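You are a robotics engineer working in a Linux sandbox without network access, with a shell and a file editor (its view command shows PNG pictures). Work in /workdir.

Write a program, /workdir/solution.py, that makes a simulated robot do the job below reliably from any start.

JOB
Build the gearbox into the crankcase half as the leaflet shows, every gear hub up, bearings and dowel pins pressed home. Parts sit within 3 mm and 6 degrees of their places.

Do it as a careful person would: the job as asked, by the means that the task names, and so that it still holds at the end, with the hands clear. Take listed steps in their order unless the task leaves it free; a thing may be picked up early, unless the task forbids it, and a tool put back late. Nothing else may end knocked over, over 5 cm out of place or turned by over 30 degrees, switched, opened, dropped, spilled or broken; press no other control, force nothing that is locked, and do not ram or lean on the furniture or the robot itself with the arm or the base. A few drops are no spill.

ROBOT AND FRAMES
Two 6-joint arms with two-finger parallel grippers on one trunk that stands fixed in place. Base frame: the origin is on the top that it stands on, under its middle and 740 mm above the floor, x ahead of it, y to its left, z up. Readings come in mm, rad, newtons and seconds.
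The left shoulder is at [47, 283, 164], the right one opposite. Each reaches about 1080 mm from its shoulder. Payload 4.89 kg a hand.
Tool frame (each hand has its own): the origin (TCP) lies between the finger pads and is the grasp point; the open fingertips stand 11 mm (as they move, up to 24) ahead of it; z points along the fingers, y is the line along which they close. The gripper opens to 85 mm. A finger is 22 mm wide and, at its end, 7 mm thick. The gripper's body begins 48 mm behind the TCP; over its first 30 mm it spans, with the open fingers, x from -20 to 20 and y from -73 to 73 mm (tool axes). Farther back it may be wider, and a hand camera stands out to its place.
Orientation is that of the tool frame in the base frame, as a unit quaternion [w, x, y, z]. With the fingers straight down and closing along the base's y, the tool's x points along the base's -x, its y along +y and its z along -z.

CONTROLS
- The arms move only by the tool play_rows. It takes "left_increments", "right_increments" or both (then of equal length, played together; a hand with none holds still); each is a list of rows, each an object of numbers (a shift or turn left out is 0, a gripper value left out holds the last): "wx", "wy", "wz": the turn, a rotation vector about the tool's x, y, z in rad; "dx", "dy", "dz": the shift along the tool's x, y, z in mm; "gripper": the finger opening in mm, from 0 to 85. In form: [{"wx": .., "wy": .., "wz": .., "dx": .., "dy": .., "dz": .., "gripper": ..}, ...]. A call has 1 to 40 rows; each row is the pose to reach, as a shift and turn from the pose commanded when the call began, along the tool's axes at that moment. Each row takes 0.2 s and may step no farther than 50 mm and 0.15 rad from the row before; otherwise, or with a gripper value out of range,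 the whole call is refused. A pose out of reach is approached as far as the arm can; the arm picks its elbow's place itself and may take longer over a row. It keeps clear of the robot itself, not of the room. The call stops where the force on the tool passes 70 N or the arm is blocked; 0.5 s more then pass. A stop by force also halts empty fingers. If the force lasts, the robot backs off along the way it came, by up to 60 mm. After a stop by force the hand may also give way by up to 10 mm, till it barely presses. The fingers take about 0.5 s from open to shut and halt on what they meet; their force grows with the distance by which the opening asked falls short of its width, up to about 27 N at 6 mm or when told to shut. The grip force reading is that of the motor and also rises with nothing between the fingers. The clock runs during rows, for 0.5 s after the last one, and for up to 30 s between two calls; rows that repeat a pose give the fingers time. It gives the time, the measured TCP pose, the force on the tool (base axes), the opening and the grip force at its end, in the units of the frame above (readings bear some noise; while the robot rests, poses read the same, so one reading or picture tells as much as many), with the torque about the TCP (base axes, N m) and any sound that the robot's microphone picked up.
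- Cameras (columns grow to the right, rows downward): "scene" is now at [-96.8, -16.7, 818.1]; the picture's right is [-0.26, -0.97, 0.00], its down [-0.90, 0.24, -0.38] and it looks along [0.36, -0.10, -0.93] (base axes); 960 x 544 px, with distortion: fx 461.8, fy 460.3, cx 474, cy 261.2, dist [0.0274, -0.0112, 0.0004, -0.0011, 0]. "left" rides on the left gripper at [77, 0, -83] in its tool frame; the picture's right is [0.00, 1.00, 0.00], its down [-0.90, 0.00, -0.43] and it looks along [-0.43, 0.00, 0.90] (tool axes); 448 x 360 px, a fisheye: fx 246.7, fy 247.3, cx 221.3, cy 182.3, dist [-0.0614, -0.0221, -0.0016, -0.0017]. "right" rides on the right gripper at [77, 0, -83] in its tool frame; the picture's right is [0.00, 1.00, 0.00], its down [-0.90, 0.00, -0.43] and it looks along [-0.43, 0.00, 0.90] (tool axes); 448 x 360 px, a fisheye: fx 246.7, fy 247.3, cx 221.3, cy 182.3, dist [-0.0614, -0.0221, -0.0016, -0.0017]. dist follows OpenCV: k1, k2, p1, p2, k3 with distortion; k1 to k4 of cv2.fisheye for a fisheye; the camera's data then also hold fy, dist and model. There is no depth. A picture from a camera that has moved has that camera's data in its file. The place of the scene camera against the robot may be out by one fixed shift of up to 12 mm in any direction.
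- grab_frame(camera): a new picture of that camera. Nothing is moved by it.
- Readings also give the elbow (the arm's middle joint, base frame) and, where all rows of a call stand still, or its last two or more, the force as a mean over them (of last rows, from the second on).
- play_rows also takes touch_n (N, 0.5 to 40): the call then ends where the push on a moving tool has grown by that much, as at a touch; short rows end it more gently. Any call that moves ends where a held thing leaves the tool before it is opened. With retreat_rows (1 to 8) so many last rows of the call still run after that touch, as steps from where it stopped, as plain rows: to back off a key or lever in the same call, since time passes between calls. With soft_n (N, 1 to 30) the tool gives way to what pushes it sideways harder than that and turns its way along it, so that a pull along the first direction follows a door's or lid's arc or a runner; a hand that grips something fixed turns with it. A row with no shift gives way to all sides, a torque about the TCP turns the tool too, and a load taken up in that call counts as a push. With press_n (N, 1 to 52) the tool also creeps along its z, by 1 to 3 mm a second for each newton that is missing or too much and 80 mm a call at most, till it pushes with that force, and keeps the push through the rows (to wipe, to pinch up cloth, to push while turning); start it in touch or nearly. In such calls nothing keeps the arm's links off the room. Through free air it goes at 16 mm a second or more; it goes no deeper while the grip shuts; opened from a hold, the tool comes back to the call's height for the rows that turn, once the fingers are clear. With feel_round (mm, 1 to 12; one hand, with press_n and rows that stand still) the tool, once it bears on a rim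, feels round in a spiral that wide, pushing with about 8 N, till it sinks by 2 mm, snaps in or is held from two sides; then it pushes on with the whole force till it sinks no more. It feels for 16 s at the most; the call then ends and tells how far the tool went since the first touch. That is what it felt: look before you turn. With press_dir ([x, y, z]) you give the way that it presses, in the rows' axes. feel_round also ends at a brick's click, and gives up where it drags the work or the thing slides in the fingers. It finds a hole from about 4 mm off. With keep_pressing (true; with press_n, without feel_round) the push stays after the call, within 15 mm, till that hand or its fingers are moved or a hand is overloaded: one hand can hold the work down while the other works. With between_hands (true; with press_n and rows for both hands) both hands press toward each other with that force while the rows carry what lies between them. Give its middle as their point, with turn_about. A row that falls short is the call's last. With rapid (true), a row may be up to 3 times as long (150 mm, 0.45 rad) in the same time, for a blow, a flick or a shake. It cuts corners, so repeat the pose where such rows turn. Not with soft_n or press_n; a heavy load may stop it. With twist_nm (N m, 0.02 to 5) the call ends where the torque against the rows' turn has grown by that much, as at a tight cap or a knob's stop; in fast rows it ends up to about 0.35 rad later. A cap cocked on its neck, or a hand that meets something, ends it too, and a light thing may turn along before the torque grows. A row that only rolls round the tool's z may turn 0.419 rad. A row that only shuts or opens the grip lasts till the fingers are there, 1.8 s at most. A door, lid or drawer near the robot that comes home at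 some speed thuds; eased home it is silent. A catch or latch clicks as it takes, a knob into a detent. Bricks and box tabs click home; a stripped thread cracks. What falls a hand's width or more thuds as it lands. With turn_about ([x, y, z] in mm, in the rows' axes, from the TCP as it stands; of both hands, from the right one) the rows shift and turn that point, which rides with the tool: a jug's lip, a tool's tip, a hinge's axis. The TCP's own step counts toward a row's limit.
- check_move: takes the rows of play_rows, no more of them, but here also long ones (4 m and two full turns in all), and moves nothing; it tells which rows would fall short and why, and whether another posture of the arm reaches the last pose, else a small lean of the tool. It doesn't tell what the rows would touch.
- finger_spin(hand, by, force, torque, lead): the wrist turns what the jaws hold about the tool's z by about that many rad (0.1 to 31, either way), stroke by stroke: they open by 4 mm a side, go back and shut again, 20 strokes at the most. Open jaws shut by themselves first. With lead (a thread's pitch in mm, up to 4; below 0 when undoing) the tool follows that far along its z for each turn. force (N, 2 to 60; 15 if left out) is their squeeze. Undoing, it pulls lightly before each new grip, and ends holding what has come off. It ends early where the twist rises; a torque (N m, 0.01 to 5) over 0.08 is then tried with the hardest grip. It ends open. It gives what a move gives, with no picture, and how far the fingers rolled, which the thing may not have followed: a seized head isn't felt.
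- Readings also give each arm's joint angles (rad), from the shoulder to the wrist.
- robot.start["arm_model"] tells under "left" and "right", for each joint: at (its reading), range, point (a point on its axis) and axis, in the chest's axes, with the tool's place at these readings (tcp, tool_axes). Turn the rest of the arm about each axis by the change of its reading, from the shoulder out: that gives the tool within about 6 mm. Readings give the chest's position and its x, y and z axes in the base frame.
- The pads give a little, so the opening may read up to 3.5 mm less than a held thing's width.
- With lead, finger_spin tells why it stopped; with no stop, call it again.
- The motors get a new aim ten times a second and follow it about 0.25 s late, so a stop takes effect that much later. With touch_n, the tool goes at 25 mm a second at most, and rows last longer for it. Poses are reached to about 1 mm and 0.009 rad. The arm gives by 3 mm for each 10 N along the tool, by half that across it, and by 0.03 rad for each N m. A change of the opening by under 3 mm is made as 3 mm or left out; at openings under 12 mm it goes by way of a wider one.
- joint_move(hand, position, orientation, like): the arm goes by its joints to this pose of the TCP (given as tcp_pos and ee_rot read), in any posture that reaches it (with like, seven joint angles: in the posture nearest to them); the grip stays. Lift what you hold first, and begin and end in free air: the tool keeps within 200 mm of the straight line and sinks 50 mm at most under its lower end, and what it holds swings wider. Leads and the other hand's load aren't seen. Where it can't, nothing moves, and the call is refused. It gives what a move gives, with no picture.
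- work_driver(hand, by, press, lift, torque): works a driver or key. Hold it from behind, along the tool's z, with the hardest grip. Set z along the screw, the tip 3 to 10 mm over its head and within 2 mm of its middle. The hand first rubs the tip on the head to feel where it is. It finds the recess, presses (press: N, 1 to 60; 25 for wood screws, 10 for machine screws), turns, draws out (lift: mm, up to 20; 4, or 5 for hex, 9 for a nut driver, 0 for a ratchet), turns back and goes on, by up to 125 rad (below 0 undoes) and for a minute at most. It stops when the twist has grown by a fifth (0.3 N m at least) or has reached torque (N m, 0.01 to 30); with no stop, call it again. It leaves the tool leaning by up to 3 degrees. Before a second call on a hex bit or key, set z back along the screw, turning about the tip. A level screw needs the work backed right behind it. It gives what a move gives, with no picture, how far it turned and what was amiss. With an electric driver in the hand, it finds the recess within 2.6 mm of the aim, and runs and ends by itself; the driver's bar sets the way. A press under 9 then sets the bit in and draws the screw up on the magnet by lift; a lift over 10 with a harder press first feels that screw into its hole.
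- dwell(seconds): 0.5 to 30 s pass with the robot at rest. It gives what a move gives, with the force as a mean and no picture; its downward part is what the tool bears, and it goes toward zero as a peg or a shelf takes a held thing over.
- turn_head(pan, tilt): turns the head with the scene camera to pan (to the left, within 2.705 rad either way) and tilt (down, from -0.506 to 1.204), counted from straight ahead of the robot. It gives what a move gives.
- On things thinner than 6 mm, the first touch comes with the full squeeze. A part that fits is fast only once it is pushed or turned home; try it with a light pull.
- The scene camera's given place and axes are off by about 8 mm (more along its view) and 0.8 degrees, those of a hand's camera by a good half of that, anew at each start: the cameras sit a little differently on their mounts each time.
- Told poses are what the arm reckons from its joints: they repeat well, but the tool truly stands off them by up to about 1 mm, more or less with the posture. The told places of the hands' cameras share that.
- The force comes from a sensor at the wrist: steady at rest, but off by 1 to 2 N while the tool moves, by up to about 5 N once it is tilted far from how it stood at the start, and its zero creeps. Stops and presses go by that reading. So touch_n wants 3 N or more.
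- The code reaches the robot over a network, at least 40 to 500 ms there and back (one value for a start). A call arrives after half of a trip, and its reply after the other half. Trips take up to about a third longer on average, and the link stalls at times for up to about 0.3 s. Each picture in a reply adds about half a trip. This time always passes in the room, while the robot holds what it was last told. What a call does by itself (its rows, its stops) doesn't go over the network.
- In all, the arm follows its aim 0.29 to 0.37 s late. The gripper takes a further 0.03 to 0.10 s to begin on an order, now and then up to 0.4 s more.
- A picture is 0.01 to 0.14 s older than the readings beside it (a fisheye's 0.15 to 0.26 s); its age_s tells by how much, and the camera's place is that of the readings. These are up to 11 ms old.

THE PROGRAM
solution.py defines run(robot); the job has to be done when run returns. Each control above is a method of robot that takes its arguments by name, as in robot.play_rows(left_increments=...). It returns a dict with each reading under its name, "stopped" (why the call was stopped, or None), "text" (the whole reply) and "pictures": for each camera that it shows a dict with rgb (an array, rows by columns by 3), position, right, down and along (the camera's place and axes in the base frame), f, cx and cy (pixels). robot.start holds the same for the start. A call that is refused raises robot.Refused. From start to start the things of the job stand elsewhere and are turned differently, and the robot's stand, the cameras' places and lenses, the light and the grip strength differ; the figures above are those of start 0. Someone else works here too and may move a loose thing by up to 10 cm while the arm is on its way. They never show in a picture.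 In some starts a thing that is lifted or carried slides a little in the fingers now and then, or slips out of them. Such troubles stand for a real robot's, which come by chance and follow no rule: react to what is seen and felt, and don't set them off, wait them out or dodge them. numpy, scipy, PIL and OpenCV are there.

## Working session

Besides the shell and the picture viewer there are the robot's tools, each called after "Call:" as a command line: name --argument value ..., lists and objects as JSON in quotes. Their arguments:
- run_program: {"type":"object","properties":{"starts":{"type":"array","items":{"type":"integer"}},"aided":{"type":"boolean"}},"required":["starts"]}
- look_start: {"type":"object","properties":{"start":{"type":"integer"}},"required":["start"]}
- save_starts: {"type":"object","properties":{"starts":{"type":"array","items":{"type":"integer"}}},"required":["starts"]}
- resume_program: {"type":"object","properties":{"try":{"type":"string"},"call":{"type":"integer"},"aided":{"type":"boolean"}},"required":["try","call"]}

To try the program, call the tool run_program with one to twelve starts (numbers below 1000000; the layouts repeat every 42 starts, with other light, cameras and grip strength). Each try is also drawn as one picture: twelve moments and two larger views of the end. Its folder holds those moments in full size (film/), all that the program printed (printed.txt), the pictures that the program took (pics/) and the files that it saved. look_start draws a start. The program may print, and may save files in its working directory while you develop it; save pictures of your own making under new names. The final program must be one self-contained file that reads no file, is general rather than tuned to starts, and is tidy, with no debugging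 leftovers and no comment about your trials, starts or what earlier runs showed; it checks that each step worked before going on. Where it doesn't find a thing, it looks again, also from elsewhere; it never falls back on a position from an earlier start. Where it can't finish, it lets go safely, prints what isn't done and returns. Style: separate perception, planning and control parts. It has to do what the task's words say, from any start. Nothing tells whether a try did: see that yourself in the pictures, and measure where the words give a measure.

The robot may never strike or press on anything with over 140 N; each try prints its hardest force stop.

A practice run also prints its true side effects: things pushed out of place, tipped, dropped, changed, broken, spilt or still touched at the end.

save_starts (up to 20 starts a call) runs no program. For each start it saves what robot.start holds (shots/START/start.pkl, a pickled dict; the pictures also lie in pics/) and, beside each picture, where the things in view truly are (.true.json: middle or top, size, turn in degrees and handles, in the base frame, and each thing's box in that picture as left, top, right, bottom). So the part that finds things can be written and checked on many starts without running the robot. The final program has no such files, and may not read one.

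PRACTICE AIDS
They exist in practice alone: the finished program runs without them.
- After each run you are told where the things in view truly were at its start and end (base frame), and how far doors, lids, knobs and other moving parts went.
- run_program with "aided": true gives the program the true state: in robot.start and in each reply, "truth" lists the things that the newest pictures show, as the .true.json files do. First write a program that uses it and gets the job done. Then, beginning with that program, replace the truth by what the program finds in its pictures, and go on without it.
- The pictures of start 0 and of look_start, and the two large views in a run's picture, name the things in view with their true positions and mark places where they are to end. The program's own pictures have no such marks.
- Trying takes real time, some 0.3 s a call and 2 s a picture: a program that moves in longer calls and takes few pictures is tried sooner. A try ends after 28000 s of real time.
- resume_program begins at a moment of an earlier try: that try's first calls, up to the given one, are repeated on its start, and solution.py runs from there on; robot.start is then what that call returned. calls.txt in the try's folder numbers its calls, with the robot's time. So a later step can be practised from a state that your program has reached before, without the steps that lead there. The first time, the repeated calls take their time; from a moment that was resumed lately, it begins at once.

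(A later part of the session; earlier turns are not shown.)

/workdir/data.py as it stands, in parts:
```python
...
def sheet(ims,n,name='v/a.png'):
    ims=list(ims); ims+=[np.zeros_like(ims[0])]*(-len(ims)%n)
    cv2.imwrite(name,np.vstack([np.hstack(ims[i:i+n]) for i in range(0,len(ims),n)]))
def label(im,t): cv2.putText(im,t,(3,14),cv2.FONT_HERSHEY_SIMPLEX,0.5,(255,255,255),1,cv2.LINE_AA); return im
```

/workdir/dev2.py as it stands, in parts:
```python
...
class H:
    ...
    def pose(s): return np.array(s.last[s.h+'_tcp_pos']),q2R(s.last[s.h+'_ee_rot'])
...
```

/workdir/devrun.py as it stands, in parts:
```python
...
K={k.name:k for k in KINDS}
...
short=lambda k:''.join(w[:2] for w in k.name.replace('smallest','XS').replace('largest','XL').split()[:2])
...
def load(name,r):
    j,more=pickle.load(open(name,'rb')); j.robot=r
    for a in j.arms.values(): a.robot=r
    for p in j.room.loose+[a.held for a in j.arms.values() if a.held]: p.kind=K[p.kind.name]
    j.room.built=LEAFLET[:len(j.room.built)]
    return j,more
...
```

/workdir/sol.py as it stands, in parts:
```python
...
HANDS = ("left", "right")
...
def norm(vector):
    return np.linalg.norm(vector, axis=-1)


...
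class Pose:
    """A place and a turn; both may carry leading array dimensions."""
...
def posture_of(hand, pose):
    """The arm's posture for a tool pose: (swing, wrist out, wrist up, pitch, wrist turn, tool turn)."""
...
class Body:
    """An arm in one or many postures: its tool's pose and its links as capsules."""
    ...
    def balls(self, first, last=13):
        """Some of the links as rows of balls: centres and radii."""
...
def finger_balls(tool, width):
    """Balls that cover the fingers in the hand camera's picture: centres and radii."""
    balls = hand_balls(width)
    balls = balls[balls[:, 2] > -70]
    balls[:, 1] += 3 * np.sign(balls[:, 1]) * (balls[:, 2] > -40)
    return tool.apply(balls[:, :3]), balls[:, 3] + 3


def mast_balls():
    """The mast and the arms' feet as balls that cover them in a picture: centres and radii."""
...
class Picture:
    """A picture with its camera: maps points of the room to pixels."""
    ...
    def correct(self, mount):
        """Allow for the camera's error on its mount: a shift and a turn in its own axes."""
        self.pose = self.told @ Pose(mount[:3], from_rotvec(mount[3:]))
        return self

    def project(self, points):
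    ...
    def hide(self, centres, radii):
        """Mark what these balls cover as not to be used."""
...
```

```bash
cd /workdir && sed -n '/\[532\]/,$p' runs/031_start122/log.txt | grep -v "n7t4" | cut -c1-150 | head -120; for s in 112 114 115 116 118 119 120 121 123; do echo $s; sed -n '/large ball bearing: .* fit/,/dumped/p' runs/031_start$s/log.txt | grep "t10\|lowered\|proud\|t8" | cut -c1-120; done
```

```text
      [532] r n33 [205.5, -116.9, 146.2] F [0.1, -0.4, 0.1] w 39.6 t 1172.0  
      [533] r n10t10 [205.7, -116.8, 130.2] F [0.9, 0.5, 1.5] w 39.6 t 1175.2 TOUCH 
      [534] r n2 [205.7, -116.7, 130.2] F [-0.5, -1.1, 6.6] w 39.6 t 1176.7  
      [542] r n3t10 [205.1, -117.8, 130.7] F [1.2, 0.5, 1.2] w 38.8 t 1190.8 TOUCH 
      [543] r n2 [205.0, -117.9, 130.7] F [3.3, 1.9, 4.8] w 38.8 t 1192.3  
      [544] r n1 [205.1, -117.8, 130.7] F [0.0, -0.8, 6.0] w 38.8 t 1193.6  
      [545] r n1t10 [205.1, -117.8, 130.6] F [-1.6, -2.1, 11.8] w 38.8 t 1194.8  
      [546] r n1 [205.1, -117.8, 130.6] F [-1.1, -1.5, 9.3] w 38.8 t 1196.1  
      [554] r n3t15 [205.5, -117.2, 131.4] F [-1.6, -1.8, 11.5] w 38.8 t 1210.0  
      [555] r n1 [205.4, -117.4, 130.0] F [-1.2, -2.0, 10.7] w 38.8 t 1211.3  
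      [563] r n3t15 [206.6, -115.5, 131.7] F [0.6, -0.1, 1.2] w 38.8 t 1225.3 TOUCH 
      [564] r n3 [206.7, -115.5, 131.6] F [-4.5, -2.1, 12.1] w 38.8 t 1227.0  
      [565] r n1 [206.2, -115.9, 131.1] F [-0.4, 1.3, 9.1] w 38.8 t 1228.3  
      [566] r n1t10 [206.1, -115.9, 131.1] F [-0.4, 1.1, 11.5] w 38.8 t 1229.6  
      [567] r n1 [206.1, -116.0, 131.1] F [-0.1, 1.9, 8.9] w 38.8 t 1230.9  
      [568] r n1 [206.1, -116.0, 131.0] F [-0.5, -1.6, 9.0] w 38.8 t 1232.1  
      [569] r n1t15 [206.1, -115.9, 131.0] F [-1.1, -2.2, 11.9] w 38.8 t 1233.4  
      [570] r n1 [206.1, -115.9, 131.0] F [-1.7, -2.9, 14.7] w 38.8 t 1234.7  
      [571] r n1 [206.1, -116.0, 130.9] F [-1.2, 0.6, 14.4] w 38.8 t 1236.0  
      [572] r n1t15 [206.1, -116.0, 130.9] F [-0.4, 1.2, 11.3] w 38.8 t 1237.3  
      [573] r n1 [206.0, -116.1, 130.9] F [-0.5, 1.2, 11.6] w 38.8 t 1238.5  
      [574] r n1 [206.0, -116.0, 130.8] F [-1.8, -2.6, 14.6] w 38.8 t 1239.8  
      [575] r n1t15 [206.0, -116.0, 130.8] F [-1.3, -2.4, 12.1] w 38.8 t 1241.1  
      [576] r n1 [206.0, -116.0, 130.8] F [-1.2, -2.3, 11.9] w 38.8 t 1242.4  
the large ball bearing does not go into its place; trying again
      [584] r n3 [203.6, -117.3, 144.5] F [1.0, -0.3, -0.9] w 38.8 t 1256.9  
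      [585] r n21 [384.5, -473.8, 59.6] F [0.4, -0.1, -0.6] w 38.8 t 1262.7  
      [586] r n6t4 [384.8, -472.7, 31.6] F [0.4, -0.7, 0.2] w 38.8 t 1265.0  
      [587] r n8t3 [384.9, -472.8, 29.8] F [0.3, -0.7, 1.1] w 38.8 t 1266.8 TOUCH 
      [588] r n1 [384.8, -472.7, 30.6] F [0.4, -0.8, 0.0] w 38.8 t 1268.1  
      [589] r n2 [384.9, -472.8, 30.6] F [0.5, -0.9, 0.7] w 48.8 t 1269.8  
      [590] r n6 [384.5, -472.4, 96.9] F [0.1, -0.1, -0.4] w 48.8 t 1272.1  
large ball bearing: right SHIFT cost 12.0 at [ 385.8 -471.2    6. ] drop 0.0 tilt 10 cpu 5 t 1272.1
      [591] r n11 [385.1, -472.3, 101.4] F [0.9, 0.1, -0.2] w 48.8 t 1280.4  
      [592] pic right #66
      [593] r n5 [383.8, -472.1, 59.3] F [0.5, -0.2, 0.2] w 48.8 t 1283.3  
      [594] pic right #67
      [595] r n1 [385.4, -470.4, 58.4] F [0.2, -0.1, 0.7] w 48.8 t 1285.3  
      [596] r n1 [385.5, -470.7, 59.3] F [0.4, 0.1, 0.6] w 48.8 t 1286.6  
   found 0.8 [ 0.1 -0.2  0. ] False grasp z 26.8 n 4
      [597] r n6t4 [385.4, -470.8, 31.8] F [0.7, 0.4, 0.6] w 48.8 t 1288.9  
      [598] r n3t3 [385.0, -471.8, 27.5] F [0.6, 0.3, 0.5] w 48.8 t 1290.5  
      [599] r n2 [385.0, -471.4, 27.5] F [0.3, 0.7, 0.9] w 39.6 t 1292.2  
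      [600] r n4 [385.0, -471.3, 58.9] F [0.4, 0.5, -0.7] w 39.6 t 1294.1  
      [601] r n3 [384.7, -471.7, 60.1] F [0.2, 0.2, -0.4] w 39.6 t 1295.9  
      [602] r n6t4 [385.3, -472.2, 33.0] F [0.5, 0.0, 0.0] w 39.6 t 1298.5  
      [603] r n8t3 [385.1, -471.9, 27.5] F [0.7, 0.1, 0.7] w 39.6 t 1301.1 TOUCH 
      [604] r n1 [385.0, -472.0, 28.1] F [0.8, -0.2, 0.0] w 39.6 t 1302.4  
      [605] r n2 [385.0, -471.9, 27.9] F [0.8, -0.2, 0.7] w 49.6 t 1304.1  
      [606] r n6 [385.3, -471.6, 97.6] F [0.2, 0.2, 0.5] w 50.0 t 1306.4  
large ball bearing: right SHIFT cost 12.0 at [ 385.8 -471.2    6. ] drop 0.0 tilt 10 cpu 5 t 1306.4
      [607] r n15 [385.6, -472.0, 102.4] F [1.0, -0.3, -0.9] w 50.0 t 1315.5  
      [608] pic right #68
      [609] r n5 [384.7, -471.7, 59.0] F [1.0, 0.2, 0.4] w 49.6 t 1318.3  
      [610] pic right #69
      [611] r n1 [384.4, -471.7, 59.0] F [0.5, 0.0, 0.1] w 49.6 t 1320.4  
      [612] r n1 [385.5, -472.0, 58.8] F [0.6, -0.2, 0.0] w 49.6 t 1321.6  
   found 0.78 [-0.1 -0.5  0. ] False grasp z 26.8 n 4
      [613] r n6t4 [385.3, -471.9, 30.3] F [0.7, -0.5, 0.7] w 49.6 t 1323.9  
      [614] r n3t3 [385.3, -471.8, 26.2] F [0.6, -0.6, 0.2] w 49.6 t 1325.6  
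      [615] r n2 [385.3, -471.9, 26.3] F [0.6, -0.5, 0.5] w 38.8 t 1327.3  
      [616] r n4 [385.2, -472.3, 58.7] F [1.0, -0.4, -1.1] w 38.8 t 1329.2  
      [617] r n3 [385.1, -472.2, 58.8] F [1.0, -0.3, -1.1] w 38.8 t 1330.9  
      [618] r n6t4 [385.7, -472.1, 31.2] F [0.7, -0.5, -0.3] w 38.8 t 1333.2  
      [619] r n8t3 [385.8, -472.1, 26.4] F [1.0, 0.0, 0.2] w 38.8 t 1335.7 TOUCH 
      [620] r n1 [385.8, -472.1, 26.4] F [1.0, -0.2, -0.1] w 38.8 t 1337.0  
      [621] r n2 [385.8, -472.1, 26.3] F [0.9, -0.4, -0.1] w 48.8 t 1338.7  
      [622] r n6 [385.9, -471.9, 97.9] F [0.6, 0.2, -0.6] w 48.8 t 1341.0  
large ball bearing: right SHIFT cost 12.0 at [ 385.8 -471.2    6. ] drop 0.0 tilt 10 cpu 4 t 1341.0
      [623] r n23 [385.5, -471.6, 102.0] F [0.6, 0.8, 0.3] w 48.8 t 1351.1  
      [624] pic right #70
      [625] r n5 [385.8, -471.7, 59.2] F [0.4, -0.2, 0.9] w 48.8 t 1353.9  
      [626] pic right #71
      [627] r n1 [385.9, -471.0, 59.2] F [0.5, 0.3, 0.6] w 48.8 t 1355.9  
      [628] r n1 [385.7, -471.9, 58.1] F [0.0, 0.5, 1.0] w 48.8 t 1357.2  
   found 0.82 [ 0.4 -0.4  0. ] False grasp z 26.8 n 4
      [629] r n6t4 [385.5, -471.9, 30.1] F [0.0, 0.6, 1.2] w 48.8 t 1359.5  
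      [630] r n3t3 [385.5, -472.0, 26.2] F [0.2, 0.4, 0.8] w 48.8 t 1361.1  
      [631] r n2 [385.5, -472.0, 26.4] F [0.2, 0.1, 1.1] w 39.6 t 1363.5  
      [632] r n4 [385.5, -471.7, 57.9] F [0.4, 0.6, -0.8] w 39.6 t 1365.4  
      [633] r n3 [385.4, -471.8, 59.1] F [0.5, 0.1, -0.7] w 39.6 t 1367.1  
      [634] r n6t4 [385.4, -471.6, 31.5] F [0.6, 0.1, 0.8] w 39.6 t 1369.4  
      [635] r n8t3 [385.5, -471.7, 26.3] F [0.0, 0.6, 1.5] w 39.6 t 1372.0 TOUCH 
      [636] r n1 [385.5, -471.6, 27.2] F [-0.3, 0.7, 0.7] w 39.6 t 1373.4  
      [637] r n2 [385.5, -471.6, 27.2] F [-0.1, 0.6, 1.5] w 50.0 t 1375.0  
      [638] r n6 [385.6, -471.0, 97.9] F [0.2, 0.0, 0.3] w 50.0 t 1377.4  
large ball bearing: right SHIFT cost 12.0 at [ 385.8 -471.2    6. ] drop 0.0 tilt 10 cpu 5 t 1377.4
      [639] r n16 [386.5, -471.2, 102.7] F [0.7, 0.3, -0.1] w 50.0 t 1386.4  
      [640] pic right #72
      [641] r n5 [385.7, -471.2, 59.3] F [0.4, 0.1, 0.6] w 49.6 t 1389.2  
      [642] pic right #73
      [643] r n1 [385.7, -471.1, 58.5] F [0.4, -0.1, 0.3] w 49.6 t 1391.2  
      [644] r n1 [384.3, -471.8, 59.5] F [0.7, 0.6, 0.3] w 50.0 t 1392.5  
   found 0.81 [ 0.9 -0.8  0. ] False grasp z 26.8 n 4
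      [645] r n6t4 [384.8, -471.8, 31.3] F [1.0, 0.3, 0.8] w 49.6 t 1394.8  
      [646] r n3t3 [384.7, -471.7, 27.5] F [1.0, 0.4, 1.4] w 49.6 t 1396.5  
      [647] r n2 [384.7, -471.7, 27.5] F [0.9, 0.1, 1.2] w 39.6 t 1398.9  
      [648] r n4 [384.1, -471.6, 58.8] F [0.9, -0.4, -1.2] w 39.6 t 1400.8  
      [649] r n3 [386.1, -471.0, 59.6] F [0.7, 0.1, -0.6] w 39.6 t 1402.5  
      [650] r n6t4 [385.8, -471.0, 33.2] F [1.3, 0.2, -0.4] w 39.6 t 1404.8  
      [651] r n8t3 [386.0, -471.0, 27.7] F [0.6, -0.1, 0.9] w 39.6 t 1407.5 TOUCH 
      [652] r n1 [386.0, -470.9, 27.7] F [0.6, -0.1, 0.6] w 39.6 t 1408.8  
      [653] r n2 [386.0, -470.9, 27.6] F [0.6, 0.1, 0.5] w 50.0 t 1410.5  
      [654] r n6 [385.6, -471.1, 97.9] F [0.9, 0.6, -0.5] w 50.0 t 1412.8  
large ball bearing: right SHIFT cost 12.0 at [ 385.8 -471.2    6. ] drop 0.0 tilt 10 cpu 5 t 1412.8
      [655] r n10 [385.9, -471.0, 102.5] F [0.3, -0.6, 0.2] w 50.0 t 1420.6  
      [656] pic right #74
      [657] r n5 [386.8, -471.5, 58.8] F [0.6, 0.0, 0.4] w 50.0 t 1423.4  
      [658] pic right #75
      [659] r n1 [386.8, -470.4, 58.6] F [0.7, 0.1, 0.3] w 50.0 t 1425.4  
      [660] r n1 [386.7, -470.4, 58.5] F [0.7, -0.1, 0.8] w 50.0 t 1426.7  
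   found 0.81 [ 0.2 -0.2  0. ] False grasp z 26.8 n 4
      [661] r n6t4 [386.2, -470.7, 30.7] F [0.8, 0.2, -0.3] w 50.0 t 1429.0  
      [662] r n3t3 [386.2, -470.4, 27.0] F [0.8, -0.3, -0.2] w 50.0 t 1430.7  
      [663] r n2 [386.1, -470.3, 27.0] F [0.6, 0.0, 0.1] w 39.6 t 1432.4  
      [664] r n4 [386.4, -470.5, 58.9] F [0.2, -0.1, -1.2] w 39.6 t 1434.3  
      [665] r n3 [385.4, -471.2, 59.5] F [0.8, 0.2, -1.4] w 39.6 t 1436.0  
      [666] r n6t4 [385.8, -471.3, 32.3] F [0.6, 0.2, -0.6] w 39.6 t 1438.3  
      [667] r n8t3 [385.7, -471.4, 27.1] F [0.9, -0.2, 0.5] w 39.6 t 1440.8 TOUCH 
      [668] r n1 [385.4, -471.3, 27.9] F [0.9, -0.2, -0.4] w 39.6 t 1442.1  
112
      [497] r n10t10 [204.1, -18.3, 131.2] F [1.4, -0.1, -2.2] w 40.2 t 1188.0 TOUCH 
      [500] r n2t10 [204.3, -18.2, 129.3] F [-0.2, -2.9, 6.8] w 40.2 t 1191.4  
      [503] r n1t10 [204.3, -18.3, 129.1] F [-0.3, 0.0, 6.2] w 40.2 t 1194.1  
      [515] r n2t10 [203.8, -19.1, 125.8] F [5.2, 4.8, -4.9] w 40.2 t 1207.7  
      [517] r n4t8 [203.9, -19.3, 124.4] F [1.3, 0.5, -3.4] w 40.2 t 1210.0 TOUCH 
   lowered in 24 calls
   proud 0.9 [ 0.3 -0.1  1.3]
114
      [425] r n10t10 [205.1, -18.4, 126.8] F [-0.5, -0.2, -0.3] w 38.9 t 839.3  
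      [426] r n4t8 [205.2, -18.7, 121.8] F [-1.5, -1.3, 6.6] w 38.9 t 840.9  
   lowered in 5 calls
   proud 1.5 [-0.3  0.   1.4]
115
      [343] l n10t10 [254.0, 80.3, 127.4] F [3.5, 1.7, 1.9] w 38.8 t 625.6  
      [345] l n4t8 [254.1, 80.1, 125.4] F [1.0, 0.0, -0.8] w 38.8 t 627.8 TOUCH 
   lowered in 6 calls
   proud 1.2 [0.4 0.4 1.3]
116
      [441] r n10t10 [204.8, -18.3, 128.1] F [3.9, -0.6, 0.5] w 39.7 t 956.3  
      [443] r n4t8 [205.0, -18.2, 121.8] F [-0.6, -2.0, 5.9] w 39.7 t 959.2  
   lowered in 6 calls
   proud 1.3 [-0.7  0.2  1. ]
118
      [420] r n10t10 [204.9, -218.3, 127.5] F [3.3, -1.5, 1.1] w 40.0 t 822.1  
      [422] r n4t8 [205.1, -218.1, 121.9] F [-2.0, -1.1, 5.4] w 40.0 t 824.6  
   lowered in 6 calls
   proud 1.0 [-0.1  0.   1.4]
119
      [360] l n10t10 [304.9, 182.4, 126.9] F [1.3, -3.9, 1.7] w 38.9 t 731.5  
      [362] l n4t8 [304.6, 182.5, 121.5] F [-1.1, 0.3, 6.2] w 38.9 t 734.2  
   lowered in 6 calls
   proud 1.2 [-0.3  0.6  0.9]
120
      [417] r n10t10 [205.0, -18.0, 132.4] F [0.7, -0.5, -1.0] w 38.9 t 762.1 TOUCH 
      [420] r n2t10 [204.7, -18.1, 125.7] F [0.8, -0.3, -0.4] w 38.9 t 765.1  
      [421] r n4t8 [205.2, -17.8, 121.1] F [0.0, -1.4, 5.3] w 38.9 t 766.6  
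   lowered in 8 calls
   proud 1.6 [-0.3  0.   1. ]
121
      [385] r n10t10 [205.1, -118.0, 127.2] F [0.1, -0.1, 0.2] w 38.8 t 828.3  
      [386] r n4t8 [205.0, -118.0, 121.7] F [-0.2, -0.4, 0.7] w 38.8 t 830.1 TOUCH 
   lowered in 5 calls
   proud 1.2 [ 0.2 -0.4  1.5]
123
      [471] r n10t10 [204.6, -19.4, 127.3] F [1.2, 0.4, -0.2] w 40.0 t 1027.3  
      [472] r n4t8 [204.6, -19.2, 121.8] F [-0.3, -0.4, 5.1] w 40.0 t 1029.0  
   lowered in 5 calls
   proud 1.2 [-0.2 -0.5  1.1]
```

```bash
cd /workdir && cat data.py | head -60; cat > k1.py <<'E'
from devrun import *
import glob
from data import sheet,label
def cases(pat='runs/029_*'):
    out=[]
    for d in sorted(glob.glob(pat)):
        shots,_=pickle.load(open(d+'/shots.pkl','rb'))
        for f in sorted(glob.glob(d+'/askew_*.pkl')):
            j,more=load(f,None); lo,hi=more['shots']; pics=[]
            for sh in shots[lo:hi]:
                p=Picture(sh['data']); cam=sh['cam']; st=sh['state']
                if cam in HANDS: p.correct(j.arms[cam].mount)
                for h in HANDS:
                    w,x,y,z=st[h+'_ee_rot']; pose=Pose(np.array(st[h+'_tcp_pos'],float),Rotation.from_quat([x,y,z,w]).as_matrix())
                    c,r=Body(h,posture_of(h,pose)).balls(1,7 if h==cam else 13); m=8 if cam in HANDS else 22
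                    p.hide(c,r+m)
                    if h==cam: p.hide(*finger_balls(pose,st[h+'_width']))
                c,r=mast_balls(); p.hide(c,r+m-8)
                p.cam=cam; pics.append(p)
            out.append(dict(name=d[-7:].strip('t_')+f[-6:-4],job=j,pics=pics,truth=more['truth'],kind=K[more['kind']],where=more['where']))
    return out
def crop(p,c,half=70,n=200):
    u=p.project(c); s=half/ (norm(c-p.pose.p)/p.focal[0]); M=np.array([[n/2/s,0,n/2-u[0]*n/2/s],[0,n/2/s,n/2-u[1]*n/2/s]])
    return cv2.warpAffine((255*(p.rgb[...,::-1]/255)**0.75).astype(np.uint8),M,(n,n),flags=cv2.INTER_CUBIC),M
if __name__=='__main__':
    C=cases(); print(len(C)); print(C[0]['truth']); ims=[]
    for i,c in enumerate(C):
        t=c['truth']; print(i,c['name'],c['kind'].name,np.array(t['centre'])-c['job'].room.case.p,t['tilt'],t['yaw'],len(c['pics']))
        if int(sys.argv[1])<=i<int(sys.argv[2]):
            hp=[p for p in c['pics'] if p.cam!='scene'][:3]
            ims+=[label(crop(p,np.array(t['centre'],float))[0],f"{i} {short(c['kind'])} {t['tilt']}") for p in hp]+[np.zeros((200,200,3),np.uint8)]*(3-len(hp))
    sheet(ims,6)
E
python k1.py 0 14
```

```text
"dev: datasets of pictures with truth"
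import pickle,glob,os
from devrun import *
def hide_robot(p,st,cam):
    for h in HANDS:
        w,x,y,z=st[h+'_ee_rot']; pose=Pose(np.array(st[h+'_tcp_pos'],float),Rotation.from_quat([x,y,z,w]).as_matrix())
        c,r=Body(h,posture_of(h,pose)).balls(1,7 if h==cam else 13); p.hide(c,r+8)
        if h==cam:
            b=hand_balls(st[h+'_width']); b=b[b[:,2]>-70]; b[:,1]+=np.sign(b[:,1])*3*(b[:,2]>-40); p.hide(pose.apply(b[:,:3]),b[:,3]+3); p.tool=pose; p.width=st[h+'_width']
    c,r=mast_balls(); p.hide(c,r)
    return p
def run_data(run):
    shots,_=pickle.load(open(f'runs/{run}/shots.pkl','rb'))
    f=f'runs/{run}/mounts.pkl'
    if not os.path.exists(f):
        M={}
        p=Picture([s for s in shots if s['cam']=='scene'][-1 if run<'016' else 1]['data'])
        for h in HANDS:
            ps=[hide_robot(Picture(s['data']),s['state'],h) for s in shots if s['tag']=='cal' and s['cam']==h][:5]
            if len(ps)<3: continue
            sc,c=find_rim(ps[0],(250,50),(200,480),[0.],2.0)
            try: M[h]=calibrate(ps,c)
            except Trouble as e: print(run,h,e)
        pickle.dump(M,open(f,'wb'))
    M=pickle.load(open(f,'rb'))
    def pic(s):
        p=Picture(s['data'])
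        if s['cam'] in M: p.correct(M[s['cam']][0])
        p.tag=s['tag']; p.call=s['call']; p.truth=[part_of(t) for t in s['truth'] or [] if t['name'] in K]; p.raw=s['truth']
        return hide_robot(p,s['state'],s['cam'])
    return shots,M,pic
RUNS=sorted(os.path.basename(os.path.dirname(f)) for f in glob.glob('runs/*/shots.pkl') if f>'runs/013')
def class_image(p):
    c=p.colours; im=np.zeros(p.rgb.shape,np.float32)
    for n,col in dict(black=(160,0,160),silver=(220,220,220),orange=(0,100,255),yellow=(0,230,230),blue=(255,60,0)).items(): im+=c[n][...,None]*np.array(col,np.float32)
    im[p.usable==0]=im[p.usable==0]*0.3+[0,70,0]
    return im.clip(0,255).astype(np.uint8)
def overlay(im,p,part,z=1,col=(0,0,255),off=(0,0)):
    for paint,pts,hull in faces(part,p.pose.p):
        u=((p.project(part.pose.apply(pts))-off+0.5)*z-0.5).astype(np.float32)
        if hull: u=cv2.convexHull(u)[:,0]
        cv2.polylines(im,[np.round(u*16).astype(np.int32)],True,col,1,cv2.LINE_AA,4)
def crop(p,parts,centre,size=64,z=3,classes=False):
    u=np.round(p.project(centre)).astype(int)-size
    src=class_image(p) if classes else (255*(p.rgb[:,:,::-1]/255)**0.7).astype(np.uint8)
    src=cv2.copyMakeBorder(src,400,400,400,400,cv2.BORDER_CONSTANT); u=np.clip(u,-400,[src.shape[1]-400-2*size,src.shape[0]-400-2*size])
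    im=cv2.resize(src[u[1]+400:u[1]+400+2*size,u[0]+400:u[0]+400+2*size],None,fx=z,fy=z,interpolation=cv2.INTER_CUBIC)
    for part,col in zip(parts,[(0,0,255),(0,255,0),(255,255,0)]): overlay(im,p,part,z,col,u)
    return im
def sheet(ims,n,name='v/a.png'):
    ims=list(ims); ims+=[np.zeros_like(ims[0])]*(-len(ims)%n)
    cv2.imwrite(name,np.vstack([np.hstack(ims[i:i+n]) for i in range(0,len(ims),n)]))
def label(im,t): cv2.putText(im,t,(3,14),cv2.FONT_HERSHEY_SIMPLEX,0.5,(255,255,255),1,cv2.LINE_AA); return im
35
{'name': 'smallest black gear', 'centre': [343.0, 351.0, 19.0], 'size': [25.0, 25.0, 17.0], 'yaw': 166.0, 'tilt': 0, 'foot_top_z': [10.0, 27.0]}
0 start12_0 smallest black gear [ 87.8 193.5  19. ] 0 166.0 4
1 start12_1 large silver gear [-107.2  -82.5    9. ] 180 49.0 4
2 start12_2 wide shift fork [  8.8 -45.5  33. ] 13 -160.0 4
3 start12_3 large black gear [-97.2  63.5   9. ] 180 -153.0 4
4 start12_4 narrow shift fork [299.8 280.5   4. ] 167 156.0 4
5 start12_5 smallest silver gear [   4.8 -196.5   17. ] 21 7.0 4
6 start12_6 dowel pin [13.8 45.5 27. ] 90 -155.0 4
7 start16_0 smallest black gear [ 68.6 222.   13. ] 90 -71.0 4
8 start16_1 largest silver gear [ 120.6 -128.    12. ] 5 -21.0 4
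9 start16_2 large silver gear [ 13.6 -60.   52. ] 38 -95.0 4
10 start16_3 small silver gear [-17.4 -47.   60. ] 76 26.0 4
11 start16_4 smallest silver gear [-216.4  -64.     9. ] 180 0.0 4
12 start23_0 largest silver gear [  83.9 -163.1   20. ] 17 46.0 4
13 start23_1 large silver gear [-1270.1 -1639.1  -706. ] 90 48.0 1
14 start23_2 wide shift fork [  70.9 -112.1   13. ] 21 -151.0 4
15 start23_3 large black gear [19.9  4.9 34. ] 156 28.0 4
16 start23_4 smallest silver gear [-281.1 -115.1    9. ] 180 -40.0 4
17 start23_5 shift drum [ 57.9 -23.1  45. ] 107 122.0 4
18 start31_0 largest silver gear [  78.2 -180.    11. ] 4 -115.0 4
19 start31_1 wide shift fork [186.2 -76.    4. ] 167 -84.0 4
20 start31_2 large black gear [21.2 37.  41. ] 125 87.0 4
21 start31_3 small silver gear [ -33.8 -146.    15. ] 15 -95.0 4
22 start31_4 largest black gear [19.2 54.  53. ] 22 -174.0 4
23 start31_5 smallest silver gear [  30.2 -189.    19. ] 0 -47.0 4
24 start31_6 large ball bearing [  17.2 -161.    28. ] 19 146.0 4
25 start31_7 dowel pin [ 31.2 -44.   27. ] 90 -180.0 4
26 start7_0 smallest black gear [  9.5 -58.3  35. ] 90 -87.0 4
27 start7_1 small black gear [-1166.5    21.7  -722. ] 90 -15.0 1
28 start7_2 large silver gear [ -50.5 -356.3    9. ] 180 60.0 4
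29 start7_3 wide shift fork [ 107.5 -125.3   14. ] 90 112.0 4
30 start7_4 smallest silver gear [ 108.5 -110.3   17. ] 23 -96.0 4
31 start7_5 large ball bearing [-68.5 -54.3  20. ] 90 109.0 4
32 start8_0 large silver gear [ 100.9 -256.5    9. ] 180 -105.0 4
33 start8_1 large black gear [ 9.9 75.5 57. ] 0 -128.0 4
34 start8_2 small silver gear [ 12.9 -85.5  57. ] 0 7.0 4
```

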